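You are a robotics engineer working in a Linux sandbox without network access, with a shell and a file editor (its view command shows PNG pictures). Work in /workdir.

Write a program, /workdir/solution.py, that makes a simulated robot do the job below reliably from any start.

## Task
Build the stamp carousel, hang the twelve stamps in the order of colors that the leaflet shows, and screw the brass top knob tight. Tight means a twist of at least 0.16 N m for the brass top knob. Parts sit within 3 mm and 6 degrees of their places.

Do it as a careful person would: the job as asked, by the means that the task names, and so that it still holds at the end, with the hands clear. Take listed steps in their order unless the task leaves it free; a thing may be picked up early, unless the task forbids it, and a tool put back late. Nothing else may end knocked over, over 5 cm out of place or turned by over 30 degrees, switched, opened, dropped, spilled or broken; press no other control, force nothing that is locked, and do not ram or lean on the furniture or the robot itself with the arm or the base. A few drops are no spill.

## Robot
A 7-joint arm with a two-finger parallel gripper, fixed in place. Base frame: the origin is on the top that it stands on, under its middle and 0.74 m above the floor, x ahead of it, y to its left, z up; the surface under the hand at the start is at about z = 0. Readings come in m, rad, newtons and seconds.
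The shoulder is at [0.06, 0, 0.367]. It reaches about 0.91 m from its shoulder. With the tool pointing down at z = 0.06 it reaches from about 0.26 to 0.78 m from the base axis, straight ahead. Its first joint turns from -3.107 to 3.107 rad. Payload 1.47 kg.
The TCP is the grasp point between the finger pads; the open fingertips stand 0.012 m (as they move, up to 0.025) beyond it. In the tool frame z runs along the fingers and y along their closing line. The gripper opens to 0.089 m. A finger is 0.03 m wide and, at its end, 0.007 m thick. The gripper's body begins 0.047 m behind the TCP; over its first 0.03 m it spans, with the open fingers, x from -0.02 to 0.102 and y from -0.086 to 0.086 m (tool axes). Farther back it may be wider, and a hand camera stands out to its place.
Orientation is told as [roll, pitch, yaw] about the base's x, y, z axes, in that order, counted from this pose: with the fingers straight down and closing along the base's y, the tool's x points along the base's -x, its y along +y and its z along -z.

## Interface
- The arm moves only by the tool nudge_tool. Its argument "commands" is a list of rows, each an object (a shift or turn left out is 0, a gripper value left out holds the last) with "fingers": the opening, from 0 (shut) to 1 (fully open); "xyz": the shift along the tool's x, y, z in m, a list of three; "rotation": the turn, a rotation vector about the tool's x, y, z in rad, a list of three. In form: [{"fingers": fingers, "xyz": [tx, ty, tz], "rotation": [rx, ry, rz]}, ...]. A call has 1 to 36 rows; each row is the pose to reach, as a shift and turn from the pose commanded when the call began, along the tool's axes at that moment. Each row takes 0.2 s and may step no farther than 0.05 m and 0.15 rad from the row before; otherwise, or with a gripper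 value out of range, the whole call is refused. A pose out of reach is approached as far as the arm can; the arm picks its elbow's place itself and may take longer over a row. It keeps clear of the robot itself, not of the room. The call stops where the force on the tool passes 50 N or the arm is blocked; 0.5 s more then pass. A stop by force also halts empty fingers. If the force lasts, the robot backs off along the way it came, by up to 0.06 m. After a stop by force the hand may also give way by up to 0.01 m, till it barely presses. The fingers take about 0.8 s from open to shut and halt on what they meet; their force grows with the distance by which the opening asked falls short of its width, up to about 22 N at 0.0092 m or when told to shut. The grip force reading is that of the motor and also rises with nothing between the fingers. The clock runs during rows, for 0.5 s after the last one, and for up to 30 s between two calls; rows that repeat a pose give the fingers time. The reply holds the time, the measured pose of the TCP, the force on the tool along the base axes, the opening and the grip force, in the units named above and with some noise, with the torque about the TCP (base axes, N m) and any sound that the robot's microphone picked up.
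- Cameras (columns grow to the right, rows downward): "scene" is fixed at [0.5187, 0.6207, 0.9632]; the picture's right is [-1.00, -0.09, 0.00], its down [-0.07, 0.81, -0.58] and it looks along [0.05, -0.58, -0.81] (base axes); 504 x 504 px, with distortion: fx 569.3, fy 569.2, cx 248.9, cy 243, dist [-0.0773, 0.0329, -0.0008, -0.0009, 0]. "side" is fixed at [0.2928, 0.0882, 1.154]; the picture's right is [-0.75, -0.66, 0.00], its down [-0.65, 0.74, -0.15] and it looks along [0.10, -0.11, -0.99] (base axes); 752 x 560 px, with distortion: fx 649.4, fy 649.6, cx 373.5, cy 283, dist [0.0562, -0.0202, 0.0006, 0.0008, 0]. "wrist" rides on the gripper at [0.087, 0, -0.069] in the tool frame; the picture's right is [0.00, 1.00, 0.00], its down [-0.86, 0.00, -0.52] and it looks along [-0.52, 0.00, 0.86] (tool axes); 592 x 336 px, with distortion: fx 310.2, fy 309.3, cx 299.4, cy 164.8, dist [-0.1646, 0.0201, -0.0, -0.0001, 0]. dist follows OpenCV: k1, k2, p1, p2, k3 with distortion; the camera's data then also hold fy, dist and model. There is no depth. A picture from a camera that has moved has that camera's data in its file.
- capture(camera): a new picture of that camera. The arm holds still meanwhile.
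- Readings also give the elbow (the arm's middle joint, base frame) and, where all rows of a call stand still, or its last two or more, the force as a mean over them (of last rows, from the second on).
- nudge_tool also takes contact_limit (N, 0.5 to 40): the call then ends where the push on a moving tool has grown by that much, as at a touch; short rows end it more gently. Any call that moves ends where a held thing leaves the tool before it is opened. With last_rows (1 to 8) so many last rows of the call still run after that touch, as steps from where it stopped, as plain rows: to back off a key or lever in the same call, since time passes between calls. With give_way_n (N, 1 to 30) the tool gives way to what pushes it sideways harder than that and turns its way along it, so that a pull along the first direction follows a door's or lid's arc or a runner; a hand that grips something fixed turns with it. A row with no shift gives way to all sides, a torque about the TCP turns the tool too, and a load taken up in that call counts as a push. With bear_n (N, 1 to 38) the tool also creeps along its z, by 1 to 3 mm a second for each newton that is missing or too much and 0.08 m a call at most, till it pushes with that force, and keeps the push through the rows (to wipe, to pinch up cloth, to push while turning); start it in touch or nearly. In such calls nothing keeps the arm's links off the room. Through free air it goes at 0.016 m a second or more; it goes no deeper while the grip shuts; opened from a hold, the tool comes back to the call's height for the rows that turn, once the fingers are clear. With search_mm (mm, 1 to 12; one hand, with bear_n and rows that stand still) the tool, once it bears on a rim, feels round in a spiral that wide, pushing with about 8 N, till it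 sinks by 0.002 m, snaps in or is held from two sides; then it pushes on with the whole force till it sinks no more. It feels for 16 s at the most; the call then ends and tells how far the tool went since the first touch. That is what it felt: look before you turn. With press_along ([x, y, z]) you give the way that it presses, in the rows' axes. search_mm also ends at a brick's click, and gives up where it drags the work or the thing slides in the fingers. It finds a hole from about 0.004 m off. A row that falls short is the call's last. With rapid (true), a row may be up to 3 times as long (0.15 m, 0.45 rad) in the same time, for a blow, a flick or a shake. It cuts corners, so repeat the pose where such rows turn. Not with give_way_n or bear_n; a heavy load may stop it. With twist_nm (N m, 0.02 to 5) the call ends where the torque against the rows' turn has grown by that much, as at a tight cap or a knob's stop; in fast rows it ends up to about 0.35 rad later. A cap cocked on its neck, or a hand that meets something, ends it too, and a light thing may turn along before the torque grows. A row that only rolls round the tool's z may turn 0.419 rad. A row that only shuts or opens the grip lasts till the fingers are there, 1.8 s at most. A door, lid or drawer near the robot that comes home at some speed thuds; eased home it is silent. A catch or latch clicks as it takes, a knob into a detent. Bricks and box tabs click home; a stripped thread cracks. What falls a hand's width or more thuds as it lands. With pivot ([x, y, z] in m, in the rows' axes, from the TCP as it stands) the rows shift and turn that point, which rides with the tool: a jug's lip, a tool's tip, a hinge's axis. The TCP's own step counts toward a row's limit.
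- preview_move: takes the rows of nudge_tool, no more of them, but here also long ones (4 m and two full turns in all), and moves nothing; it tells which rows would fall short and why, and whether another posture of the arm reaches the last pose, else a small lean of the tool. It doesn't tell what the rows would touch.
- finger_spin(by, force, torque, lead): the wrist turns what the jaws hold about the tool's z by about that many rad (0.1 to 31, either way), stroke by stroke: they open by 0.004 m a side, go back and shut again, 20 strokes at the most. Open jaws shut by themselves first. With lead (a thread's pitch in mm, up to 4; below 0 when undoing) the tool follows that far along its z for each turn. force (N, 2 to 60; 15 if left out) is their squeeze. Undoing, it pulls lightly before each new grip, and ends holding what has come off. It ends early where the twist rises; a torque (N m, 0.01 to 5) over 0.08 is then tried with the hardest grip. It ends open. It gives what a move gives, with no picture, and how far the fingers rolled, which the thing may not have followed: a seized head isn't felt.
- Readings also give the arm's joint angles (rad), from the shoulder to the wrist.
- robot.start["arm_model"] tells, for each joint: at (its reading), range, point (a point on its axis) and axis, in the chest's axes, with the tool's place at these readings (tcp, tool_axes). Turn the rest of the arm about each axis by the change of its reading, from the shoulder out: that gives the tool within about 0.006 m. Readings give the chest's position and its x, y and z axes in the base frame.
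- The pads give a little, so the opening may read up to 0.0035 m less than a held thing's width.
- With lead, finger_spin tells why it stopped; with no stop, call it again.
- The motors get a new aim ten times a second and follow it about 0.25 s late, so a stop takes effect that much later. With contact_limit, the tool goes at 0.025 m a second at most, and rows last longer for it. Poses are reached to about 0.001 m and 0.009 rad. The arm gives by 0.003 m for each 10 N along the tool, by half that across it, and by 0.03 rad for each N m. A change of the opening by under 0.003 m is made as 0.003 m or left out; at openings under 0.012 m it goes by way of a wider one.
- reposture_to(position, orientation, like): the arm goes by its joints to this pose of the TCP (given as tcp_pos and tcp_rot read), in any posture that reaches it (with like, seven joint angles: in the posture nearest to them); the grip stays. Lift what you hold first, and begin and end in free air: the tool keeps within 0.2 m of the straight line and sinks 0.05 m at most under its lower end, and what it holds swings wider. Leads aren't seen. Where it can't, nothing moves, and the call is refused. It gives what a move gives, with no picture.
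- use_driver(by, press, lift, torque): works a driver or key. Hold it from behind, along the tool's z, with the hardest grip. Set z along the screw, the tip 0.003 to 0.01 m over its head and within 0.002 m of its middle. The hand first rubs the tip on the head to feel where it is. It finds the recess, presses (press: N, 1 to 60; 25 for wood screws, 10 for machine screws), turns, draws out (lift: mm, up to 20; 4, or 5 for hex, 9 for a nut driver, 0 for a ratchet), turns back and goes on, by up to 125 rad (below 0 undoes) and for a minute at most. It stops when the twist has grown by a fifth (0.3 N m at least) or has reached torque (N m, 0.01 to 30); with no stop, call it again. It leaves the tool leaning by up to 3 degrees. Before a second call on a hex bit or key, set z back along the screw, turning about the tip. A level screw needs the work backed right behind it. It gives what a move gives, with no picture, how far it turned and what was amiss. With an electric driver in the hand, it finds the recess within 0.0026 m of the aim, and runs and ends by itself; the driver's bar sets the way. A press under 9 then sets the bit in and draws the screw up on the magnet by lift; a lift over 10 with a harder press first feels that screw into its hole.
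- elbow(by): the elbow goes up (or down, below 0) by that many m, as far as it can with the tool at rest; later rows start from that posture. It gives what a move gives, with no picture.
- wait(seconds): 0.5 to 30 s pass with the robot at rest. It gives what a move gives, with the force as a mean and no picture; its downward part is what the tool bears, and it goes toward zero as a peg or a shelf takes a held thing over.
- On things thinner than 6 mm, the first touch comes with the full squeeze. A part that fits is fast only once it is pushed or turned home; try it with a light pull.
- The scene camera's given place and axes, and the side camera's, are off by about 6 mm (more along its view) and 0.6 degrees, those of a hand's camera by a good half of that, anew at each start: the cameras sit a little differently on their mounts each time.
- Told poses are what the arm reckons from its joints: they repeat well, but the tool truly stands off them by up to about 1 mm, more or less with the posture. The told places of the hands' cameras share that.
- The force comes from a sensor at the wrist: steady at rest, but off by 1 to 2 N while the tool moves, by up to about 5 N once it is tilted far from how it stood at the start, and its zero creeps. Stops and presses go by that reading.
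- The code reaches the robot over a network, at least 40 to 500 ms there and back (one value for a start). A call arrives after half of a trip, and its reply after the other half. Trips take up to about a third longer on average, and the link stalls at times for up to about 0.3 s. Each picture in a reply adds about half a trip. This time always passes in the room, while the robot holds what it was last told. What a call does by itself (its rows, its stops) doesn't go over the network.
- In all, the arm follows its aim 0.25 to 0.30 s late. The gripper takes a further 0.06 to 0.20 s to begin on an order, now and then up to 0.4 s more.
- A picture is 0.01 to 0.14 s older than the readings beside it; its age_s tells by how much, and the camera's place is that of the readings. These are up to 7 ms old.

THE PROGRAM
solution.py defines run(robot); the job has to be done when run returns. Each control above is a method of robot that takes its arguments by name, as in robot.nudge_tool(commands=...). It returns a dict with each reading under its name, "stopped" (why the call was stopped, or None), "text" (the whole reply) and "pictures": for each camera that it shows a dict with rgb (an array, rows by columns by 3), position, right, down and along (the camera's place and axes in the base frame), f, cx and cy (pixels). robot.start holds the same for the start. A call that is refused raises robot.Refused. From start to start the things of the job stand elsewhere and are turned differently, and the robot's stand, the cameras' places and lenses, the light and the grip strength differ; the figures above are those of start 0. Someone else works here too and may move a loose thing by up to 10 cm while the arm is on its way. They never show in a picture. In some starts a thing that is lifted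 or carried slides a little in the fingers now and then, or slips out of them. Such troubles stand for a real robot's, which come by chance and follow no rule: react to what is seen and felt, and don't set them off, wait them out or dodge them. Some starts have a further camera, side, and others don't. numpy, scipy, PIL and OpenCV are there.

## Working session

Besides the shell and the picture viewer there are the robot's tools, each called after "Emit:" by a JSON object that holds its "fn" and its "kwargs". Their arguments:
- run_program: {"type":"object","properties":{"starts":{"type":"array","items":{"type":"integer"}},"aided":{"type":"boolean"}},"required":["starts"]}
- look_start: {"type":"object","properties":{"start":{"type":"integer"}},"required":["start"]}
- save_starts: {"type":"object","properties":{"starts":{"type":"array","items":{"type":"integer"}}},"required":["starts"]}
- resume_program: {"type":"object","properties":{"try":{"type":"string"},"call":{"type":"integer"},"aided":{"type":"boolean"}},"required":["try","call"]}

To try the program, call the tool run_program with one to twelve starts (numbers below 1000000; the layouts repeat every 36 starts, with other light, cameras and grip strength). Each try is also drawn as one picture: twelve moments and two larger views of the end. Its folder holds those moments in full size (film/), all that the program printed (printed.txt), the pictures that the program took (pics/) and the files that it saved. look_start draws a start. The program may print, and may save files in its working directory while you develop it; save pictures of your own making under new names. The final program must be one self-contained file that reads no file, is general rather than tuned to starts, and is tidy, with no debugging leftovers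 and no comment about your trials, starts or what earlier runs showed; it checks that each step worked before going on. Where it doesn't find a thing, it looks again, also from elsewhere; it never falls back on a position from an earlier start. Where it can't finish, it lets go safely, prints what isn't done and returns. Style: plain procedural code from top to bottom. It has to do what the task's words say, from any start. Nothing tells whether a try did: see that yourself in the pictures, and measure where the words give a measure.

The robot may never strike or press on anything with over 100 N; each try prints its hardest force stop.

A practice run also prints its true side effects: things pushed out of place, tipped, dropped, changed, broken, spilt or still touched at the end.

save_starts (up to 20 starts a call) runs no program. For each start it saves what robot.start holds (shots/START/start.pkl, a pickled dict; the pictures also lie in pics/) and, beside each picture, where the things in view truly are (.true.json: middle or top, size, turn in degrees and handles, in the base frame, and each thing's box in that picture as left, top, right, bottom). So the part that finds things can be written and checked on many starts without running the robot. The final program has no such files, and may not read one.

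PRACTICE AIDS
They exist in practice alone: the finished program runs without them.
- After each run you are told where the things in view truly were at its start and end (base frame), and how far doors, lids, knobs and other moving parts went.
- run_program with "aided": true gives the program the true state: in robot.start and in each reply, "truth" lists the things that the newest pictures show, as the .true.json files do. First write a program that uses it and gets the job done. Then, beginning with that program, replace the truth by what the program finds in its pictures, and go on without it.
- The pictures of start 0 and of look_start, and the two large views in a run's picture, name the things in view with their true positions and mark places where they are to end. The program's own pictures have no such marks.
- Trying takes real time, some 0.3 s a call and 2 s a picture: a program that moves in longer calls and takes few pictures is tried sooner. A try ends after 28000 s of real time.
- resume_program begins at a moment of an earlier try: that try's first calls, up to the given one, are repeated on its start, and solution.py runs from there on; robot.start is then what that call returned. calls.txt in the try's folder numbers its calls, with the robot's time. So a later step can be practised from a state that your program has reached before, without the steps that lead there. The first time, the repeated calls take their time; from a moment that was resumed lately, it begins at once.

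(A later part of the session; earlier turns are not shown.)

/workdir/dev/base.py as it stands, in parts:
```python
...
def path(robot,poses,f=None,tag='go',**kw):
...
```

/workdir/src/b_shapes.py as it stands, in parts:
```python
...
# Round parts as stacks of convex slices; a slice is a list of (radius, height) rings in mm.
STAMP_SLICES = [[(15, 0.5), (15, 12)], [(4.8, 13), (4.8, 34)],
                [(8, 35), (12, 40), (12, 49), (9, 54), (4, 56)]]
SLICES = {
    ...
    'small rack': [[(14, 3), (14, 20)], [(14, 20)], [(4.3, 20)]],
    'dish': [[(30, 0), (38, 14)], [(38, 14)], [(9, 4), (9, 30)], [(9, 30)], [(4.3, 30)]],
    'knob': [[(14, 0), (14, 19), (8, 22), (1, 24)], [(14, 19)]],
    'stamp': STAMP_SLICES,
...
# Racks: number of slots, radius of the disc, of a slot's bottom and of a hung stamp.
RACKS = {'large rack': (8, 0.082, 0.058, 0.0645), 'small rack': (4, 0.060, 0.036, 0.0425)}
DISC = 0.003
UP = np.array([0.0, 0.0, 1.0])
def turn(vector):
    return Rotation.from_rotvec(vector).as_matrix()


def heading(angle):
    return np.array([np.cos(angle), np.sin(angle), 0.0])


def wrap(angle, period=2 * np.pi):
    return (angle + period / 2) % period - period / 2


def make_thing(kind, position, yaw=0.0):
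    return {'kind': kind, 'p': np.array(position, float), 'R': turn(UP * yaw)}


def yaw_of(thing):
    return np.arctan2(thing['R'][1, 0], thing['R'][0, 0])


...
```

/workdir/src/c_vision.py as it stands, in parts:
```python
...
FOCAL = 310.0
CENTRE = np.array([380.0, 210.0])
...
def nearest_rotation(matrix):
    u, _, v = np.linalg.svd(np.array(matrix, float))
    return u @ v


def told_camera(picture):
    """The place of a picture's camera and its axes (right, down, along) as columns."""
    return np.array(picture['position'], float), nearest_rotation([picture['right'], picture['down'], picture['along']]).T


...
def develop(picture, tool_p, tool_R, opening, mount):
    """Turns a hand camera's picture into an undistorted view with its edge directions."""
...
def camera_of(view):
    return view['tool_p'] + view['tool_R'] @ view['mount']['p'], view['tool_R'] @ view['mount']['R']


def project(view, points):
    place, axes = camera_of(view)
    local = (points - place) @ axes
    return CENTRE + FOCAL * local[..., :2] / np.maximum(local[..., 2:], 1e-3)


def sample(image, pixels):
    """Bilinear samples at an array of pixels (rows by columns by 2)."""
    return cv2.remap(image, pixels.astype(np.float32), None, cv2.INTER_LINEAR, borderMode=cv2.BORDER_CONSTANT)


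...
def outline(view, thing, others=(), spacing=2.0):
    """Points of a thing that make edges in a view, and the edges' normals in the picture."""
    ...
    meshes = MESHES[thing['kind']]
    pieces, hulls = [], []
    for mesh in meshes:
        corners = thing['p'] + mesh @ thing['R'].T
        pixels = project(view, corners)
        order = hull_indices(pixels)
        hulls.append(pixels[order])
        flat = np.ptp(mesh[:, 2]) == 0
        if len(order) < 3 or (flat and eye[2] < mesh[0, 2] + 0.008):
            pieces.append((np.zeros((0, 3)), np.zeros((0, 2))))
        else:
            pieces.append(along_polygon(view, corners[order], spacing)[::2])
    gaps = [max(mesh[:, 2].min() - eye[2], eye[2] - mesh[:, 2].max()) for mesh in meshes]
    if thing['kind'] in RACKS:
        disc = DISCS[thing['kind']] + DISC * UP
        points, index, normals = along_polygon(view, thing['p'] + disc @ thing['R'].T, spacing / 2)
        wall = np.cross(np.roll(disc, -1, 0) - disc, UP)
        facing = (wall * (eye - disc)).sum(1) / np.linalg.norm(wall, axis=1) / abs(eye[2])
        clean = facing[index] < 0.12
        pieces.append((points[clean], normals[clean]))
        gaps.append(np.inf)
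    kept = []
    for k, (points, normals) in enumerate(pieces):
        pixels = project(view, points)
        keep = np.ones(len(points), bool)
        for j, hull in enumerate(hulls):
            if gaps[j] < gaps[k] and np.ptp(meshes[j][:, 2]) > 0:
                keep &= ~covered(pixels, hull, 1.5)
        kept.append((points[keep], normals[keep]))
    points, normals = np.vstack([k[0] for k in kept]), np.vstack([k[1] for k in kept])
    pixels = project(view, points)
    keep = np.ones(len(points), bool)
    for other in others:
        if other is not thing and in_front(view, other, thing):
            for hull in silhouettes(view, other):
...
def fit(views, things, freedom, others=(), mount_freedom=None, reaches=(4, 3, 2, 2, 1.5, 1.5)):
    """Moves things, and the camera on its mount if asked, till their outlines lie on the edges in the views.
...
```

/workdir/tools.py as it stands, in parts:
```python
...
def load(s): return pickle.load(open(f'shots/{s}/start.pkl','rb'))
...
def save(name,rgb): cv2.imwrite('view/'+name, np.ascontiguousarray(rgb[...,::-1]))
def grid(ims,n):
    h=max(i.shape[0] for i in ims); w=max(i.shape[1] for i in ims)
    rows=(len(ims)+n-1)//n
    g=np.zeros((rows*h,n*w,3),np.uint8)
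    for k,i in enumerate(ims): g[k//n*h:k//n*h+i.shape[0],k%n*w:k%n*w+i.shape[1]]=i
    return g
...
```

```bash
cd /workdir && python - <<'EOF'
s=open('src/b_shapes.py').read()
s=s.replace("""[[(15, 0.5), (15, 12)], [(4.8, 13), (4.8, 34)],
                [(8, 35), (12, 40), (12, 49), (9, 54), (4, 56)]]""","""[[(14, 0), (15, 2), (15, 11)], [(4.5, 13), (4.5, 35)],
                [(11, 36), (12, 40), (12, 49), (9, 54), (4, 56)]]""")
s=s.replace("(8, 0.082, 0.058, 0.0645), 'small rack': (4, 0.060, 0.036, 0.0425)","(8, 0.080, 0.057, 0.063), 'small rack': (4, 0.058, 0.035, 0.041)")
s=s.replace("[[(30, 0), (38, 14)], [(38, 14)], [(9, 4), (9, 30)], [(9, 30)], [(4.3, 30)]]","[[(33, 0), (38, 14)], [(38, 14)], [(9, 4), (9, 27)], [(9, 27)], [(4.3, 27)]]")
s=s.replace("[[(14, 0), (14, 19), (8, 22), (1, 24)], [(14, 19)]]","[[(14, 0), (14, 19), (8, 22), (1, 24)], [(14, 19)]]")
open('src/b_shapes.py','w').write(s)
s=open('src/c_vision.py').read()
s=s.replace("eye[2] < mesh[0, 2] + 0.008","eye[2] < mesh[0, 2] + 0.008")
s=s.replace("if gaps[j] < gaps[k] and np.ptp(meshes[j][:, 2]) > 0:","if gaps[j] < gaps[k] and meshes[j][:, 2].min() >= heights[k] and np.ptp(meshes[j][:, 2]) > 0 or False:")
s=open('src/c_vision.py').read()
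s=s.replace("""    gaps = [max(mesh[:, 2].min() - eye[2], eye[2] - mesh[:, 2].max()) for mesh in meshes]
""","""    gaps = [abs(eye[2] - mesh[:, 2].mean()) for mesh in meshes]
""")
s+='''
# ---------------------------------------------------------------- searching for things

def edge_field(view, blur):
    """The edge direction at each pixel as a doubled angle, as long as the edge is clear."""
    if ('field', blur) not in view:
        tone = cv2.GaussianBlur(view['tone'], (0, 0), 0.6 * blur)
        gx, gy = cv2.Sobel(tone, -1, 1, 0, scale=blur / 8), cv2.Sobel(tone, -1, 0, 1, scale=blur / 8)
        xx, xy, yy = (gx * gx).sum(2), (gx * gy).sum(2), (gy * gy).sum(2)
        power = xx + yy
        floor = 0.02 ** 2 + 0.3 * cv2.dilate(power, np.ones((2 * int(blur) + 3,) * 2, np.uint8))
        field = np.dstack([1.3 * (xx - yy) / (power + floor), 2.6 * xy / (power + floor), np.ones_like(xx)])
        view['field', blur] = (field * view['free'][..., None]).astype(np.float32)
    return view['field', blur]


def scan(views, thing, shifts, step):
    """How well a thing's outline lies on edges when it is moved by each of the shifts."""
    total, weight = np.zeros(len(shifts)), np.zeros(len(shifts))
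    for view in views:
        place, axes = camera_of(view)
        depth = (thing['p'] - place) @ axes[:, 2]
        if depth < 0.03 or np.any(np.abs(project(view, thing['p']) - CENTRE) > 1.3 * CENTRE):
            continue
        blur = min(2 ** (np.round(2 * np.log2(max(0.6 * step * FOCAL / depth, 1))) / 2), 8)
        points, normals = outline(view, thing, spacing=6.0)
        if len(points) < 6:
            continue
        found = sample(edge_field(view, blur), project(view, points + shifts[:, None]))
        total += (found[..., 0] @ (normals[:, 0] ** 2 - normals[:, 1] ** 2)
                  + found[..., 1] @ (2 * normals[:, 0] * normals[:, 1])) / len(points)
        weight += found[..., 2].mean(1)
    return total / (weight + 0.25)


def square(half, step):
    line = np.arange(-round(half / step), round(half / step) + 1) * step
    return np.array([(x, y, 0.0) for x in line for y in line])


def candidates(views, thing, span, step, count, turns=(0.0,)):
    """The most likely poses of a thing within a span of where it is, best first."""
    tile = min(span, 12 * step)
    shifts = square(tile, step)
    found = []
    for middle in square(np.ceil((span - tile) / (2 * tile) - 0.01) * 2 * tile, 2 * tile):
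        if np.linalg.norm(middle) > span + tile:
            continue
        for angle in turns:
            trial = dict(thing, p=thing['p'] + middle, R=turn(UP * angle) @ thing['R'])
            scores = scan(views, trial, shifts, step)
            for _ in range(2):
                best = np.argmax(scores)
                found.append(dict(trial, p=trial['p'] + shifts[best], score=scores[best]))
                scores[np.linalg.norm(shifts - shifts[best], axis=1) < 0.012] = -1
    chosen = []
    for trial in sorted(found, key=lambda f: -f['score']):
        if len(chosen) < count and all(np.linalg.norm(trial['p'] - c['p']) > 0.012 for c in chosen):
            chosen.append(trial)
    return chosen


FLAT = np.array([0.02, 0.02, 0, 0, 0, 0])
FLAT_TURNING = np.array([0.02, 0.02, 0, 0, 0, 0.2])


def settle(views, thing, others=(), span=0.004):
    """A copy of a standing thing, fitted to the views near where it is believed to be."""
    if thing['kind'] in RACKS:
        pitch = 2 * np.pi / RACKS[thing['kind']][0]
        best = candidates(views, thing, span, 0.002, 1, np.arange(-pitch / 2, pitch / 2, 0.05))[0]
    else:
        best = candidates(views, thing, span, 0.001 if span < 0.013 else 0.002, 1)[0]
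    fit(views, [best], FLAT_TURNING if thing['kind'] in RACKS else FLAT, [o for o in others if o is not thing])
    return best

'''
open('src/c_vision.py','w').write(s)
EOF
cat > src/e_motion.py <<'EOF'
# ---------------------------------------------------------------- moving the arm

TOOL_DOWN = np.diag([-1.0, 1.0, -1.0])
ARM_AXIS = np.array([0.06, 0.0, 0.0])
FULL_OPENING = 0.089
state = {}


def posture(yaw, lean=0.0):
    """Tool axes with the hand camera looking towards the yaw; a lean swings the fingers that way."""
    return turn(UP * yaw) @ turn([0, -lean, 0]) @ TOOL_DOWN


def azimuth(point):
    return np.arctan2(point[1] - ARM_AXIS[1], point[0] - ARM_AXIS[0])


def radius_of(point):
    return np.linalg.norm((point - ARM_AXIS)[:2])


def note(reply):
    state['reply'] = reply
    state['p'] = np.array(reply['tcp_pos'], float)
    state['R'] = Rotation.from_euler('xyz', reply['tcp_rot']).as_matrix() @ TOOL_DOWN
    return reply


def to_arm(p, R):
    """A tool pose as azimuth, radius, height, roll against the arm's plane, and two tilts."""
    local = turn(-UP * azimuth(p)) @ R
    hinge = np.cross(-UP, local[:, 2])
    tilt = hinge * np.arccos(np.clip(-local[2, 2], -1, 1)) / (np.linalg.norm(hinge) + 1e-12)
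    level = turn(-tilt) @ local
    roll = np.arctan2(-level[1, 0], -level[0, 0]) % (2 * np.pi) - 2 * np.pi
    return np.array([azimuth(p), radius_of(p), p[2], roll, tilt[0], tilt[1]])


def from_arm(c):
    return (ARM_AXIS + c[1] * heading(c[0]) + c[2] * UP,
            turn(UP * c[0]) @ turn([c[4], c[5], 0]) @ posture(c[3]))


def here_in_arm():
    """The present pose in arm terms, with the roll counted on the side where the last joint is."""
    c = to_arm(state['p'], state['R'])
    by_joint = -np.pi - state['reply']['joint angles'][6]
    c[3] = by_joint + wrap(c[3] - by_joint)
    return c


def rows_for(poses, opening=None):
    rows = [{'xyz': [float(v) for v in state['R'].T @ (p - state['p'])],
             'rotation': [float(v) for v in Rotation.from_matrix(state['R'].T @ R).as_rotvec()]} for p, R in poses]
    if opening is not None:
        for row in rows:
            row['fingers'] = float(np.clip(opening / FULL_OPENING, 0, 1))
    return rows


def follow(robot, poses, opening=None, **options):
    """Goes through poses that lie at most a row apart; tells why it stopped early, if it did."""
    for first in range(0, len(poses), 36):
        rows = rows_for(poses[first:first + 36], opening)
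        if note(robot.nudge_tool(commands=rows, **options))['stopped']:
            return state['reply']['stopped']
    return None


def spaced(curve, step, angle_step):
    """Poses along a curve (a function of 0 to 1), close enough for rows, with a gentle start and end."""
    probe = [curve(s) for s in np.linspace(0, 1, 21)]
    cost = [max(np.linalg.norm(b[0] - a[0]) / step, Rotation.from_matrix(a[1].T @ b[1]).magnitude() / angle_step, 1e-6)
            for a, b in zip(probe, probe[1:])]
    ends = np.r_[0, np.cumsum(cost)]
    count = int(np.ceil(ends[-1]))
    strides = np.r_[0.5, np.ones(count - 1), 0.5] if count > 2 else np.ones(count)
    return [curve(s) for s in np.interp(np.cumsum(strides) / strides.sum() * ends[-1], ends, np.linspace(0, 1, 21))]


def straight(start, end, step=0.03):
    spin = Rotation.from_matrix(end[1] @ start[1].T).as_rotvec()
    return spaced(lambda s: (start[0] + s * (end[0] - start[0]), turn(s * spin) @ start[1]), step, 0.13)


def arc(start, end):
    return spaced(lambda s: from_arm(start + s * (end - start)), 0.042, 0.135)


def line(robot, p, R=None, opening=None, step=0.03, **options):
    """Moves the tool along a straight line."""
    goal = np.array(p, float), state['R'] if R is None else R
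    return follow(robot, straight((state['p'], state['R']), goal, step), opening, **options)


def swing(robot, p, R, opening=None):
    """Moves the tool round the arm's axis, rolling it the way that the last joint allows."""
    return follow(robot, arc(here_in_arm(), to_arm(np.array(p, float), R)), opening)


def set_fingers(robot, opening):
    return note(robot.nudge_tool(commands=[{'fingers': float(np.clip(opening / FULL_OPENING, 0, 1))}]))['gripper_width']


def start_up(robot):
    """Notes the first readings and where the hand camera is told to sit on the tool."""
    note(robot.start)
    place, axes = told_camera(robot.start['pictures']['wrist'])
    state['told'] = {'p': state['R'].T @ (place - state['p']), 'R': state['R'].T @ axes}
    state['mount'] = dict(state['told'], slack=10)


def look(robot):
    """Takes a picture with the hand camera."""
    picture = robot.capture(camera='wrist')['pictures']['wrist']
    place, axes = told_camera(picture)
    tool_R = axes @ state['told']['R'].T
    return develop(picture, place - tool_R @ state['told']['p'], tool_R, state['reply']['gripper_width'], state['mount'])


def aimed(target, yaw, slant, distance, beyond=0.0):
    """The tool pose whose camera looks at a target towards the yaw, slanted from the vertical, from a distance.

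    With beyond, the picture's middle lies by that angle past the target, which keeps it clear of the fingers."""
    R = posture(yaw, slant + beyond - np.arccos(state['told']['R'][2, 2]))
    place = target + distance * (np.cos(slant) * UP - np.sin(slant) * heading(yaw))
    return place - R @ state['told']['p'], R

EOF
cat > dev/dbg.py <<'EOF'
# ---- debugging wrapper (development only)
import pickle as _pk
np.set_printoptions(precision=4,suppress=True,linewidth=220)
D=np.radians
class Spy:
    def __init__(s,r): s.r=r; s.start=r.start; s.Refused=r.Refused; s.n=0; s.k=0; s.truth=r.start.get('truth')
    def __getattr__(s,name):
        f=getattr(s.r,name)
        def g(**kw):
            r=f(**kw); s.n+=1
            if r.get('truth') is not None: s.truth=r['truth']
            if name=='capture':
                for c,p in r['pictures'].items():
                    p=dict(p); p['w']=state['reply']['gripper_width']; p['truth']=r.get('truth'); p['tag']=state.get('tag',''); p['n']=s.n; p['mount']=dict(state.get('mount',{})); p['told']=state.get('told'); p['camera']=c
                    s.k+=1; _pk.dump(p,open('v%03d.pkl'%s.k,'wb')); print('   [%d] picture v%03d %s %s'%(s.n,s.k,c,p['tag']))
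            elif name=='preview_move': print('   [%d] preview'%s.n,r['text'].replace('\n',' | ')[:300])
            else:
                ex=[l for l in r['text'].split('\n') if l.split(':')[0] not in ('time','tcp_pos','tcp_rot','contact_force','moment','gripper_width','gripper_force','joint angles','elbow','chest position','chest axes',"joints allow a turn about the tool's z of")]
                print('   [%d] %s%s t%.0f'%(s.n,name[:5],len(kw.get('commands',[])),r['time']),r['tcp_pos'],r['tcp_rot'],'F',r['contact_force'],'M',r['moment'],'w',r['gripper_width'],r['gripper_force'],'q',np.round(r['joint angles'],2).tolist(),*ex)
            return r
        return g
def true_of(robot,name): return [t for t in robot.truth if t['name']==name]
EOF
cat > dev/e1.py <<'EOF'
def run(robot):
    robot=Spy(robot)
    note(robot.start)
    state['told']={'p': np.array([ 0.0872, -0.001 , -0.0695]), 'R': nearest_rotation([[ 0.0021, -0.8558, -0.5173],[ 1.    ,  0.0021,  0.0006],[ 0.0006, -0.5173,  0.8558]])}
    state['mount']=dict(state['told'],slack=6)
    line(robot,state['p']+[0,0,0.12],opening=0.089)
    mid=np.array([0.27,-0.185,0.03]); views=[]
    T={'red':(.220,-.268),'orange':(.308,-.269),'yellow':(.266,-.137),'green':(.354,-.138),'teal':(.177,-.223),'blue':(.397,-.182),'purple':(.265,-.224),'pink':(.264,-.312),'black':(.352,-.226),'white':(.221,-.180),'brown':(.309,-.181),'grey':(.3105,-.0935)}
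    st={k:make_thing('stamp',[*v,.004]) for k,v in T.items()}
    state['tag']='cal'
    for rho,sl in ((-50,10),(-130,10),(-210,10),(-290,10),(-180,35),(-90,35)):
        swing(robot,*aimed(mid,azimuth(mid)+D(rho),D(sl),0.33,0.12)); views.append(look(robot))
    things=list(st.values())
    fit(views,things,FLAT*.1,things,np.array([.003,.003,.004,.006,.006,.006]),reaches=(6,6,5,4,3,2,2,1.5,1.5))
    print(state['mount']['p']-state['told']['p'],Rotation.from_matrix(state['told']['R'].T@state['mount']['R']).as_rotvec())
    for k,t in st.items(): print(k,(t['p'][:2]-T[k])*1e3,t['match'])
    rod=np.array([.441,-.002,0]); rack=make_thing('large rack',rod+[0,0,.072]); stand=make_thing('stand',rod)
    state['tag']='rack'
    swing(robot,*aimed(rack['p'],D(-90),D(25),0.3,0.12)); v=look(robot)
    rack=settle([v],rack); print('rack',rack['p'],np.degrees(yaw_of(rack)),rack['match'])
    a0=D(180+22)+wrap(yaw_of(rack)-D(180+22),np.pi/4)
    for k,name in enumerate(['red','orange','yellow','green','teal','blue','purple','pink']):
        s=st[name]; R=posture(D(-135.8)-(np.pi/2 if name in('pink','orange','blue') else 0)*0); G=np.array([-0.004,0,0.025]); X=s['p']+[0,0,0.040]
        state['tag']='pick '+name
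        line(robot,[*state['p'][:2],0.28],opening=0.04)
        swing(robot,X-R@G+[0,0,0.21],R); line(robot,X-R@G+[0,0,0.06]); v=look(robot)
        s=settle([v],s,things); print(name,(s['p'][:2]-T[name])*1e3,s['match']); X=s['p']+[0,0,0.040]
        line(robot,X-R@G,R,step=0.02); set_fingers(robot,0); 
        if k<2: look(robot)
        line(robot,state['p']+[0,0,0.24])
        a=a0+k*np.pi/4; R=posture(a+np.pi); out=heading(a)
        def spot(r,dz): return rack['p']+out*r+UP*(DISC+0.004+dz)-R@G
        swing(robot,spot(0.105,0.21),R); line(robot,spot(0.105,0.010),R); state['tag']='hang '+name; v=look(robot)
        r2=settle([v],rack); print('rack',r2['p'],np.degrees(yaw_of(r2)),r2['match'])
        a=a+wrap(yaw_of(r2)-a,np.pi/4); R=posture(a+np.pi); out=heading(a); a0=a-k*np.pi/4
        line(robot,spot(0.09,0.010),R)
        line(robot,spot(0.063,0.010),R,step=0.006)
        if k<2: look(robot)
        line(robot,spot(0.063,-0.003),R,step=0.003,contact_limit=3)
        if k<2: look(robot)
        set_fingers(robot,0.032)
        line(robot,spot(0.075,0.06),R); look(robot)
    line(robot,[*state['p'][:2],0.30],opening=0.089)
    state['tag']='done'
    swing(robot,*aimed(rack['p'],D(-90),D(25),0.3,0.12)); v=look(robot)
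EOF
cat > mk.sh <<'EOF'
#!/bin/bash
# usage: mk.sh experiment.py
cd /workdir; cat src/*.py dev/dbg.py $1 > solution.py; python -m py_compile solution.py && wc -l solution.py
EOF
chmod +x mk.sh; ./mk.sh dev/e1.py
```

```text
579 solution.py
```

Emit:
{"fn": "resume_program", "kwargs": {"try": "006_start0", "call": 66, "aided": true}}

```text
start 0: the program ran to its end; ended at 332 s after 152 calls; force stops 0; side effects: none; picture: runs/007_start0/film.png
truly, at the start (base frame, m): carousel stand middle [0.441, -0.002, 0.115], turned -99.0 degrees; long sleeve middle [0.229, -0.086, 0.029], turned -136.0 degrees; large stamp rack middle [0.756, 0.172, 0.014], turned -149.0 degrees; red stamp middle [0.22, -0.268, 0.032], turned -136.0 degrees; orange stamp middle [0.308, -0.269, 0.032], turned -136.0 degrees; yellow stamp middle [0.266, -0.137, 0.032], turned -136.0 degrees; green stamp middle [0.354, -0.138, 0.032], turned -136.0 degrees; teal stamp middle [0.177, -0.223, 0.032], turned -136.0 degrees; blue stamp middle [0.397, -0.182, 0.032], turned -136.0 degrees; purple stamp middle [0.265, -0.224, 0.032], turned -136.0 degrees; pink stamp middle [0.264, -0.312, 0.032], turned -136.0 degrees; long sleeve middle [0.172, -0.142, 0.029], turned -136.0 degrees; small stamp rack middle [0.571, 0.204, 0.014], turned -149.0 degrees; black stamp middle [0.352, -0.226, 0.032], turned -136.0 degrees; white stamp middle [0.221, -0.18, 0.032], turned -136.0 degrees; brown stamp middle [0.309, -0.181, 0.032], turned -136.0 degrees
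truly, at the end (base frame, m): carousel stand middle [0.441, -0.002, 0.115], turned -99.0 degrees; long sleeve middle [0.441, -0.002, 0.047], turned -96.0 degrees; large stamp rack middle [0.441, -0.003, 0.082], turned 104.0 degrees; red stamp middle [0.368, -0.089, 0.02], turned 2.0 degrees; orange stamp middle [0.409, -0.057, 0.068], turned 59.0 degrees; yellow stamp middle [0.459, -0.071, 0.072], turned 109.0 degrees; green stamp middle [0.496, -0.036, 0.069], turned 150.0 degrees; teal stamp middle [0.534, -0.008, 0.017], turned -78.0 degrees; blue stamp middle [0.474, 0.052, 0.067], turned -120.0 degrees; purple stamp middle [0.402, 0.096, 0.014], turned 47.0 degrees; pink stamp middle [0.384, 0.03, 0.067], turned -32.0 degrees; long sleeve middle [0.172, -0.142, 0.029], turned -136.0 degrees; small stamp rack middle [0.571, 0.204, 0.014], turned -149.0 degrees; black stamp middle [0.352, -0.226, 0.032], turned -136.0 degrees; white stamp middle [0.221, -0.18, 0.032], turned -136.0 degrees; brown stamp middle [0.309, -0.181, 0.032], turned -136.0 degrees
.5, -2.11]
   [137] picture v035 wrist pick pink
pink [-1.046  -1.6376] 0.39451572
   [138] nudge5 t309 [0.266, -0.3106, 0.0683] [0.005, 0.002, -2.368] F [0.0, -0.1, 0.1] M [0.02, -0.01, 0.01] w 0.0404 0.1 q [-0.16, 0.44, -0.69, 2.53, 0.85, 0.37, -2.38]
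   [139] nudge1 t310 [0.2658, -0.3105, 0.068] [0.003, 0.002, -2.368] F [0.0, -0.1, 0.2] M [0.01, 0.02, 0.01] w 0.024 21.6 q [-0.16, 0.44, -0.69, 2.53, 0.85, 0.37, -2.38] mean force: [0.03, -0.12, 0.12]
   [140] nudge9 t313 [0.2655, -0.3102, 0.309] [0.005, 0.0, -2.368] F [-0.3, -0.1, -0.5] M [-0.01, -0.03, 0.01] w 0.024 22.2 q [1.13, 0.53, -2.22, 2.39, 0.46, 1.13, -2.15]
   [141] nudge17 t318 [0.3364, 0.026, 0.3138] [0.0, -0.003, -0.275] F [0.0, 0.0, -0.3] M [-0.01, 0.0, 0.01] w 0.024 22.4 q [2.82, 0.73, -2.78, 2.66, 0.26, 1.19, -3.01]
   [142] nudge8 t320 [0.3365, 0.0258, 0.1138] [-0.002, 0.005, -0.278] F [0.0, 0.0, -0.3] M [0.0, 0.01, 0.01] w 0.024 21.9 q [2.58, 0.12, -2.42, 2.92, 0.25, 0.32, -2.94]
   [143] picture v036 wrist hang pink
rack [ 0.4464 -0.0045  0.072 ] -32.233115600821726 0.56072736
   [144] nudge4 t321 [0.3617, 0.0466, 0.1146] [0.007, 0.002, -0.56] F [0.1, -0.1, -0.3] M [0.02, 0.01, 0.0] w 0.024 22.1 q [2.47, 0.03, -2.3, 2.84, 0.1, 0.32, -2.5]
   [145] nudge6 t323 [0.3839, 0.032, 0.1139] [0.0, -0.003, -0.56] F [0.0, 0.2, -0.1] M [-0.03, -0.01, 0.02] w 0.024 21.9 q [2.41, -0.05, -2.33, 2.77, -0.12, 0.34, -2.4]
   [146] nudge6 t325 [0.3838, 0.0321, 0.1029] [-0.002, -0.004, -0.569] F [-0.2, 0.3, 1.1] M [-0.02, 0.02, 0.01] w 0.024 21.7 q [2.54, -0.1, -2.49, 2.76, -0.22, 0.3, -2.31] stopped in row 6: the force on the tool changed by as much as was asked; the commanded pose now lies on the row's line, as far along as the tool got
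   [147] nudge1 t326 [0.3837, 0.032, 0.1028] [-0.002, -0.004, -0.569] F [0.0, -0.1, 0.0] M [0.02, 0.0, 0.01] w 0.0316 0.0 q [2.54, -0.1, -2.49, 2.76, -0.22, 0.3, -2.31] mean force: [-0.08, 0.0, 0.23]
   [148] nudge4 t328 [0.3741, 0.0383, 0.1646] [-0.005, 0.004, -0.562] F [0.2, -0.1, 0.0] M [0.01, 0.04, 0.0] w 0.0316 0.0 q [2.57, 0.24, -2.39, 2.77, 0.3, 0.57, -2.67]
   [149] picture v037 wrist hang pink
   [150] nudge6 t330 [0.3739, 0.0377, 0.2997] [-0.004, 0.0, -0.564] F [0.2, 0.1, -0.2] M [-0.02, 0.03, 0.01] w 0.0888 0.1 q [2.66, 0.59, -2.59, 2.58, 0.33, 1.11, -2.75]
   [151] nudge9 t332 [0.4426, 0.0358, 0.2755] [-0.005, -0.011, -1.566] F [-0.1, -0.2, 0.0] M [0.02, -0.02, 0.02] w 0.0888 0.0 q [2.31, 0.35, -2.26, 2.42, 0.31, 0.98, -1.73]
   [152] picture v038 wrist done
```

View /workdir/runs/007_start0/film.png

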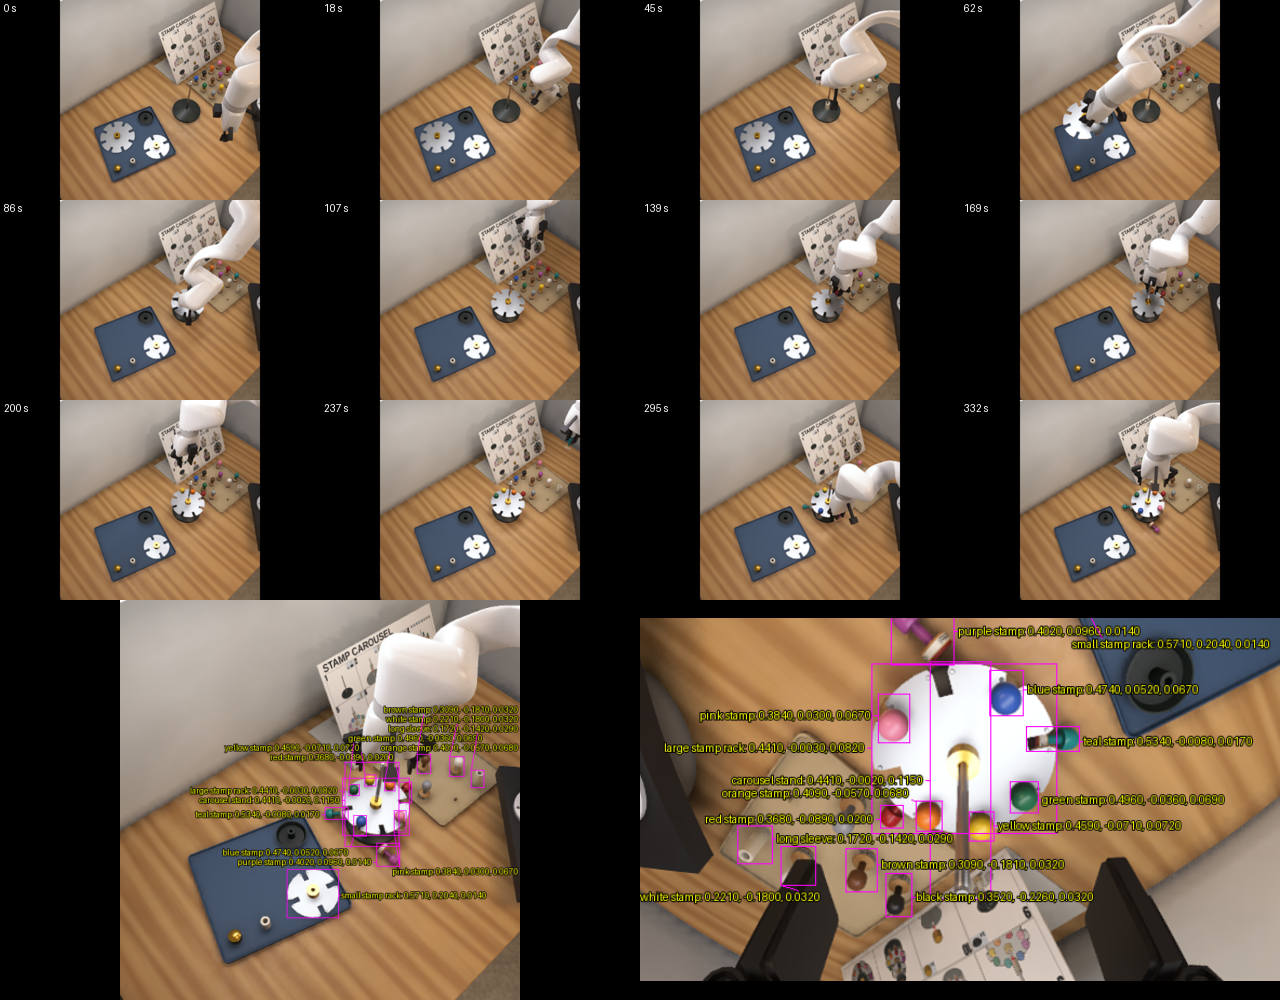

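```bash
cd /workdir; cut -c1-215 runs/007_start0/printed.txt | head -100
```

```text
   [1] nudge5 t90 [0.4409, 0.0567, 0.3458] [0.0, -0.606, -1.569] F [0.0, 0.1, 0.0] M [-0.03, 0.0, 0.0] w 0.0884 0.0 q [0.16, -0.12, 0.29, 2.17, -0.52, 1.4, -0.96]
   [2] nudge9 t93 [0.2702, -0.1954, 0.2666] [-0.003, 0.248, -1.599] F [0.1, -0.1, 0.1] M [0.01, 0.03, 0.02] w 0.0884 0.0 q [-0.22, -0.5, -0.61, 2.6, -0.11, 1.14, -2.24]
   [3] picture v001 wrist cal
   [4] nudge12 t96 [0.2602, -0.187, 0.2662] [-0.002, 0.244, -2.994] F [0.0, -0.1, 0.1] M [0.01, 0.0, 0.03] w 0.0884 0.1 q [-0.46, -0.84, -0.47, 2.9, -0.18, 0.89, -0.85]
   [5] picture v002 wrist cal
   [6] nudge12 t100 [0.2662, -0.1763, 0.2659] [-0.006, 0.255, 1.902] F [-0.2, -0.5, 0.0] M [0.06, -0.03, 0.04] w 0.0884 0.1 q [-0.38, -0.88, -0.26, 2.95, -0.46, 0.9, 0.94]
   [7] picture v003 wrist cal
   [8] nudge12 t103 [0.2784, -0.1794, 0.2665] [0.005, 0.251, 0.494] F [0.1, 0.3, -0.2] M [-0.03, 0.0, 0.03] w 0.0884 0.1 q [-0.61, -0.48, 0.08, 2.66, -0.2, 1.1, 2.21]
   [9] picture v004 wrist cal
   [10] nudge16 t107 [0.3368, -0.245, 0.2484] [-0.002, -0.187, 2.426] F [-0.3, 0.2, -0.1] M [-0.03, -0.04, 0.01] w 0.0884 0.0 q [-0.4, -0.09, -0.32, 2.35, -0.03, 1.07, 0.02]
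   [11] picture v005 wrist cal
   [12] nudge13 t110 [0.3318, -0.1177, 0.2478] [0.0, -0.192, -2.292] F [0.1, 0.1, -0.1] M [-0.02, 0.0, 0.02] w 0.0884 0.0 q [-0.11, -0.44, -0.18, 2.69, -0.3, 0.99, -0.95]
   [13] picture v006 wrist cal
[-0.0004  0.0004 -0.0022] [0.0031 0.0057 0.0053]
red [-0.7222 -3.1025] 0.80148757
orange [ 0.7247 -2.9746] 0.79230106
yellow [-0.6719 -0.1612] 0.7684762
green [ 0.9305 -0.1419] 0.84626985
teal [-1.9928 -3.0422] 0.75970346
blue [ 2.2696 -1.3905] 0.78935826
purple [-0.5305 -2.7369] 0.759615
pink [-0.1777 -4.0694] 0.71414787
black [ 1.9935 -1.6314] 0.8237149
white [-0.5119 -1.2592] 0.718923
brown [ 0.7365 -1.4643] 0.79605424
grey [0.1193 0.6889] 0.7182923
   [14] nudge7 t114 [0.4424, 0.0364, 0.2763] [0.0, -0.016, -1.574] F [-0.2, 0.0, 0.3] M [0.0, -0.02, 0.01] w 0.0884 0.0 q [0.22, -0.22, -0.11, 2.43, -0.05, 0.94, -1.43]
   [15] picture v007 wrist rack
rack [ 0.4409 -0.0037  0.072 ] -10.644067633378176 0.50847363
   [16] nudge1 t116 [0.4423, 0.0362, 0.2796] [0.0, -0.014, -1.576] F [-0.4, -0.2, -0.3] M [0.02, -0.05, 0.01] w 0.04 0.1 q [0.22, -0.23, -0.11, 2.42, -0.05, 0.95, -1.43]
   [17] nudge11 t118 [0.2222, -0.2685, 0.277] [-0.002, 0.005, -2.366] F [0.2, -0.1, -0.2] M [0.02, 0.03, 0.01] w 0.04 0.1 q [-0.41, -0.58, -0.59, 2.63, -0.35, 1.03, -1.51]
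   [18] nudge6 t120 [0.2227, -0.2696, 0.1296] [0.0, 0.004, -2.374] F [0.1, -0.1, -0.1] M [0.01, 0.02, 0.02] w 0.04 0.1 q [-0.24, -0.08, -0.83, 2.8, -0.15, 0.4, -1.7]
   [19] picture v008 wrist pick red
red [-0.8963 -2.0401] 0.7695181
   [20] nudge5 t122 [0.2218, -0.2662, 0.069] [0.003, 0.0, -2.361] F [-0.1, 0.1, 0.0] M [-0.01, -0.01, 0.02] w 0.04 0.1 q [-0.38, 0.25, -0.49, 2.76, 0.66, 0.19, -2.29]
   [21] nudge1 t123 [0.222, -0.2663, 0.0692] [0.003, 0.0, -2.361] F [0.2, 0.0, 0.3] M [0.01, 0.02, 0.02] w 0.024 22.4 q [-0.38, 0.25, -0.49, 2.76, 0.66, 0.19, -2.29] mean force: [0.04, -0.08, 0.3]
   [22] picture v009 wrist pick red
   [23] nudge9 t126 [0.2216, -0.2666, 0.3085] [0.001, -0.004, -2.365] F [-0.1, 0.0, -0.3] M [0.0, -0.01, 0.02] w 0.024 21.8 q [-0.31, -0.66, -0.62, 2.57, -0.4, 1.17, -1.44]
   [24] nudge26 t132 [0.3517, -0.0653, 0.3151] [-0.002, 0.0, 0.604] F [-0.3, 0.3, -0.4] M [-0.05, -0.04, 0.03] w 0.024 21.8 q [-0.72, -0.65, 0.43, 2.6, 0.28, 1.16, 2.06]
   [25] nudge8 t134 [0.3507, -0.0643, 0.1146] [0.001, -0.003, 0.595] F [-0.2, 0.1, -0.3] M [-0.02, -0.02, 0.03] w 0.024 22.2 q [-0.84, -0.05, 0.65, 2.86, 0.11, 0.32, 2.25]
   [26] picture v010 wrist hang red
rack [ 0.4406 -0.0001  0.072 ] 3.172216146117615 0.32901844
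   [27] nudge2 t135 [0.3789, -0.0744, 0.1135] [0.003, -0.002, 0.841] F [-0.1, 0.0, -0.3] M [0.0, -0.01, 0.01] w 0.024 21.9 q [-0.87, 0.05, 0.62, 2.76, -0.08, 0.34, 2.13]
   [28] nudge6 t137 [0.3952, -0.0534, 0.1142] [0.003, 0.002, 0.839] F [-1.9, -2.0, 0.7] M [-0.04, 0.08, 0.01] w 0.024 22.0 q [-0.81, 0.09, 0.62, 2.72, -0.15, 0.36, 2.25]
   [29] picture v011 wrist hang red
   [30] nudge6 t139 [0.397, -0.0541, 0.1108] [0.001, -0.002, 0.839] F [-0.2, -0.3, 0.2] M [0.0, -0.01, 0.01] w 0.0236 21.8 q [-0.81, 0.11, 0.61, 2.71, -0.17, 0.35, 2.26] stopped in row 4: the force on the tool chang
   [31] picture v012 wrist hang red
   [32] nudge1 t140 [0.3967, -0.0529, 0.1107] [-0.004, 0.004, 0.839] F [0.2, 0.0, -0.4] M [-0.01, 0.03, 0.0] w 0.0324 0.0 q [-0.8, 0.11, 0.61, 2.71, -0.2, 0.35, 2.29] mean force: [-0.07, -0.1, -0.14]
   [33] nudge2 t141 [0.3871, -0.063, 0.1638] [0.002, -0.004, 0.841] F [-0.2, 0.1, -0.1] M [-0.01, -0.02, 0.01] w 0.0324 0.0 q [-0.8, -0.16, 0.63, 2.73, 0.19, 0.55, 1.97]
   [34] picture v013 wrist hang red
   [35] nudge5 t143 [0.3878, -0.063, 0.2805] [0.0, -0.003, 0.84] F [0.1, -0.1, -0.2] M [0.0, 0.02, 0.01] w 0.0396 0.0 q [-0.73, -0.47, 0.51, 2.57, 0.27, 1.0, 1.89]
   [36] nudge24 t148 [0.3121, -0.2698, 0.278] [-0.003, 0.005, -2.37] F [0.1, -0.1, 0.0] M [0.01, 0.02, 0.02] w 0.0396 0.3 q [-0.51, -0.29, -0.3, 2.47, -0.1, 0.95, -1.51]
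   [37] nudge6 t150 [0.3114, -0.2693, 0.1292] [-0.002, -0.002, -2.363] F [-0.3, -0.1, 0.1] M [0.01, -0.05, 0.02] w 0.0396 0.0 q [-0.48, 0.09, -0.33, 2.62, 0.07, 0.44, -1.65]
   [38] picture v014 wrist pick orange
orange [-1.0598 -1.9395] 0.63290673
   [39] nudge5 t152 [0.3098, -0.2679, 0.0684] [-0.003, 0.0, -2.372] F [-0.2, -0.3, 0.0] M [0.04, -0.03, 0.02] w 0.0396 0.2 q [-0.55, 0.31, -0.22, 2.6, 0.27, 0.24, -1.79]
   [40] nudge1 t153 [0.3099, -0.268, 0.0686] [0.003, 0.007, -2.372] F [0.2, -0.1, 0.2] M [0.02, 0.02, 0.01] w 0.024 22.0 q [-0.57, 0.31, -0.2, 2.61, 0.29, 0.24, -1.81] mean force: [-0.01, -0.08, 0.06]
   [41] picture v015 wrist pick orange
   [42] nudge9 t156 [0.3111, -0.2675, 0.3094] [0.002, 0.007, -2.374] F [0.1, -0.2, -0.3] M [0.03, 0.01, 0.01] w 0.024 21.4 q [-0.48, -0.35, -0.31, 2.42, -0.11, 1.05, -1.49]
   [43] nudge18 t160 [0.4468, -0.1128, 0.3123] [0.007, 0.002, 1.625] F [-0.2, 0.1, -0.2] M [-0.01, -0.04, 0.02] w 0.024 21.8 q [-0.52, -0.2, 0.23, 2.3, 0.05, 1.05, 1.19]
   [44] nudge8 t162 [0.4474, -0.1125, 0.1136] [-0.003, -0.002, 1.627] F [0.1, 0.2, -0.1] M [-0.03, 0.01, 0.0] w 0.024 21.4 q [-0.56, 0.23, 0.26, 2.5, -0.14, 0.42, 1.33]
   [45] picture v016 wrist hang orange
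rack [ 0.4435 -0.0034  0.072 ] -14.38798238275586 0.31622955
   [46] nudge4 t164 [0.4176, -0.0949, 0.1153] [0.004, 0.002, 1.323] F [-0.1, -0.1, -0.3] M [0.01, -0.02, 0.01] w 0.024 22.0 q [-0.5, 0.14, 0.23, 2.61, -0.09, 0.39, 1.63]
   [47] nudge6 t166 [0.4247, -0.0682, 0.1137] [-0.005, -0.002, 1.316] F [-0.1, 0.0, -0.1] M [0.0, -0.02, 0.03] w 0.024 21.8 q [-0.45, 0.15, 0.25, 2.62, -0.1, 0.38, 1.71]
   [48] picture v017 wrist hang orange
   [49] nudge6 t168 [0.4252, -0.0684, 0.1035] [-0.005, -0.002, 1.315] F [-0.3, -0.2, 0.8] M [0.03, 0.0, 0.01] w 0.024 21.9 q [-0.44, 0.19, 0.23, 2.61, -0.13, 0.35, 1.73] stopped in row 6: the force on the tool chang
   [50] picture v018 wrist hang orange
   [51] nudge1 t169 [0.4244, -0.0685, 0.1032] [0.003, 0.002, 1.323] F [0.1, -0.2, -0.4] M [0.02, 0.02, 0.01] w 0.0316 0.0 q [-0.44, 0.19, 0.23, 2.61, -0.13, 0.36, 1.73] mean force: [-0.01, -0.18, -0.04]
   [52] nudge4 t171 [0.4211, -0.0806, 0.164] [-0.005, -0.002, 1.316] F [0.1, -0.2, 0.0] M [0.02, 0.01, 0.0] w 0.0316 0.1 q [-0.47, -0.02, 0.25, 2.61, 0.01, 0.55, 1.6]
   [53] picture v019 wrist hang orange
   [54] nudge5 t172 [0.4212, -0.08, 0.2801] [-0.005, -0.002, 1.316] F [0.0, 0.0, -0.3] M [0.01, 0.02, 0.01] w 0.0396 0.1 q [-0.45, -0.29, 0.22, 2.48, 0.08, 0.95, 1.54]
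   [55] nudge21 t177 [0.2679, -0.1339, 0.2791] [0.0, -0.004, -2.372] F [-0.2, 0.0, -0.4] M [0.0, -0.03, 0.0] w 0.0396 0.2 q [-0.16, -0.84, -0.39, 2.81, -0.32, 1.15, -1.06]
   [56] nudge7 t179 [0.2681, -0.1346, 0.1296] [-0.001, -0.006, -2.372] F [-0.2, 0.1, -0.2] M [-0.02, -0.03, 0.02] w 0.0396 0.1 q [-0.13, -0.31, -0.57, 3.01, -0.42, 0.43, -1.06]
   [57] picture v020 wrist pick yellow
yellow [-0.6991 -1.7508] 0.64338076
   [58] nudge5 t181 [0.2688, -0.1357, 0.0688] [0.0, 0.005, -2.368] F [0.0, -0.2, -0.2] M [0.02, 0.01, 0.02] w 0.0396 0.2 q [0.01, 0.12, -0.39, 2.96, 0.68, 0.08, -1.83]
   [59] nudge1 t183 [0.2688, -0.1357, 0.0688] [0.0, 0.005, -2.368] F [-0.2, -0.3, -0.2] M [0.04, -0.04, 0.02] w 0.024 21.9 q [0.01, 0.12, -0.4, 2.96, 0.67, 0.08, -1.83] mean force: [-0.11, -0.19, 0.06]
   [60] nudge9 t185 [0.2686, -0.1357, 0.3086] [-0.004, 0.005, -2.37] F [-0.1, -0.3, -0.1] M [0.02, -0.03, 0.01] w 0.024 22.3 q [-0.05, -0.89, -0.45, 2.73, -0.35, 1.27, -1.01]
   [61] nudge15 t189 [0.4964, -0.0967, 0.314] [-0.002, 0.004, 2.105] F [-0.2, 0.0, -0.1] M [0.0, -0.03, 0.02] w 0.024 22.1 q [-0.11, -0.06, -0.1, 2.15, -0.01, 1.05, 0.83]
   [62] nudge8 t191 [0.4964, -0.0984, 0.1142] [0.002, 0.0, 2.107] F [0.0, 0.0, -0.3] M [0.01, 0.0, 0.01] w 0.024 21.9 q [-0.12, 0.33, -0.09, 2.33, 0.06, 0.49, 0.77]
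   [63] picture v021 wrist hang yellow
rack [ 0.4421 -0.0065  0.072 ] -19.552537359697034 0.2921923
   [64] nudge1 t192 [0.4809, -0.0886, 0.1141] [0.002, -0.001, 2.019] F [0.0, -0.1, -0.4] M [0.01, 0.0, 0.02] w 0.024 22.1 q [-0.09, 0.29, -0.11, 2.4, 0.07, 0.46, 0.87]
   [65] nudge6 t194 [0.4699, -0.0631, 0.1138] [0.003, -0.002, 2.011] F [0.0, -0.3, -0.3] M [0.04, 0.0, 0.01] w 0.024 21.5 q [-0.04, 0.25, -0.1, 2.45, 0.06, 0.44, 0.94]
   [66] nudge6 t196 [0.4705, -0.0644, 0.1048] [-0.005, 0.002, 2.011] F [0.0, 0.0, 0.5] M [0.0, -0.01, 0.01] w 0.024 22.2 q [-0.05, 0.28, -0.1, 2.45, 0.07, 0.4, 0.92] stopped in row 6: the force on the tool changed b
   [67] nudge1 t197 [0.4704, -0.0644, 0.1047] [-0.005, 0.002, 2.011] F [0.0, -0.1, -0.1] M [0.01, 0.01, 0.02] w 0.0316 0.0 q [-0.05, 0.28, -0.1, 2.45, 0.07, 0.4, 0.92] mean force: [0.08, -0.04, 0.02]
   [68] nudge4 t199 [0.4742, -0.0756, 0.1641] [0.0, 0.0, 2.019] F [0.1, -0.1, -0.5] M [-0.01, 0.02, 0.01] w 0.0316 0.0 q [-0.06, 0.13, -0.12, 2.42, 0.03, 0.6, 0.92]
   [69] picture v022 wrist hang yellow
   [70] nudge5 t200 [0.4744, -0.0745, 0.2802] [0.0, 0.0, 2.019] F [0.0, -0.1, -0.2] M [0.0, 0.01, 0.02] w 0.0396 0.0 q [-0.05, -0.1, -0.12, 2.3, -0.02, 0.95, 0.96]
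   [71] nudge16 t204 [0.3582, -0.1354, 0.2786] [0.0, 0.006, -2.372] F [-0.1, -0.1, -0.1] M [0.01, -0.01, 0.01] w 0.0396 0.0 q [0.03, -0.48, -0.44, 2.6, -0.23, 0.99, -1.0]
   [72] nudge6 t206 [0.3567, -0.1364, 0.1297] [0.0, 0.004, -2.374] F [0.2, -0.2, -0.1] M [0.02, 0.03, 0.02] w 0.0396 0.1 q [0.12, -0.03, -0.56, 2.76, -0.03, 0.4, -1.18]
   [73] picture v023 wrist pick green
green [-1.2605 -2.2047] 0.70156103
   [74] nudge5 t208 [0.3557, -0.1373, 0.0681] [0.0, -0.009, -2.367] F [-0.3, -0.2, 0.0] M [0.03, -0.04, 0.02] w 0.0396 0.2 q [0.0, 0.25, -0.34, 2.73, 0.42, 0.19, -1.51]
   [75] nudge1 t209 [0.3558, -0.1373, 0.0682] [0.002, -0.009, -2.367] F [-0.2, -0.1, 0.2] M [0.01, -0.03, 0.02] w 0.024 22.0 q [0.0, 0.25, -0.34, 2.73, 0.41, 0.19, -1.51] mean force: [-0.13, -0.08, 0.03]
   [76] nudge9 t212 [0.3548, -0.1387, 0.3084] [-0.004, -0.004, -2.367] F [0.1, -0.2, -0.3] M [0.03, 0.01, 0.02] w 0.024 21.8 q [0.1, -0.54, -0.48, 2.54, -0.27, 1.11, -0.98]
   [77] nudge10 t214 [0.5443, -0.0399, 0.3145] [0.004, 0.004, 2.806] F [-0.2, -0.3, -0.4] M [0.05, -0.02, 0.01] w 0.024 21.8 q [0.18, 0.07, -0.26, 2.0, 0.01, 1.07, 0.24]
   [78] nudge8 t217 [0.5431, -0.0399, 0.1138] [0.004, 0.004, 2.797] F [0.1, -0.1, -0.3] M [0.02, 0.02, 0.01] w 0.024 21.7 q [0.13, 0.42, -0.2, 2.19, 0.15, 0.55, 0.16]
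   [79] picture v024 wrist hang green
```

```bash
cd /workdir && cat > dev/show.py <<'EOF'
import sys; sys.path.insert(0,'/workdir')
from tools import *
run=glob.glob('runs/%s*'%sys.argv[1])[0]; ims=[]
ids=[]
for a in sys.argv[2].split(','):
    ids+= list(range(int(a.split('-')[0]),int(a.split('-')[1])+1)) if '-' in a else [int(a)]
k=float(sys.argv[4]) if len(sys.argv)>4 else 1
for i in ids:
    p=pickle.load(open(f'{run}/v{i:03d}.pkl','rb')); im=cv2.resize(p['rgb'],None,fx=k,fy=k,interpolation=cv2.INTER_AREA if k<1 else cv2.INTER_CUBIC); cv2.putText(im,f"{i} {p['tag']}",(5,15),0,.5,(0,255,0)); ims.append(im)
save('a.png',grid(ims,int(sys.argv[3]) if len(sys.argv)>3 else 3))
EOF
python dev/show.py 007 7-19,22,24 3; grep -n "^rack" runs/007_start0/printed.txt
```

```text
29:rack [ 0.4409 -0.0037  0.072 ] -10.644067633378176 0.50847363
42:rack [ 0.4406 -0.0001  0.072 ] 3.172216146117615 0.32901844
63:rack [ 0.4435 -0.0034  0.072 ] -14.38798238275586 0.31622955
83:rack [ 0.4421 -0.0065  0.072 ] -19.552537359697034 0.2921923
101:rack [ 0.4396 -0.0043  0.072 ] -25.114298976189943 0.24899854
119:rack [ 0.4401 -0.0015  0.072 ] 1.4671301458503767 0.2791412
137:rack [ 0.4392 -0.0058  0.072 ] -31.056781264043604 0.40763414
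155:rack [ 0.4458 -0.0045  0.072 ] -15.783446321193866 0.44981813
173:rack [ 0.4464 -0.0045  0.072 ] -32.233115600821726 0.56072736
```

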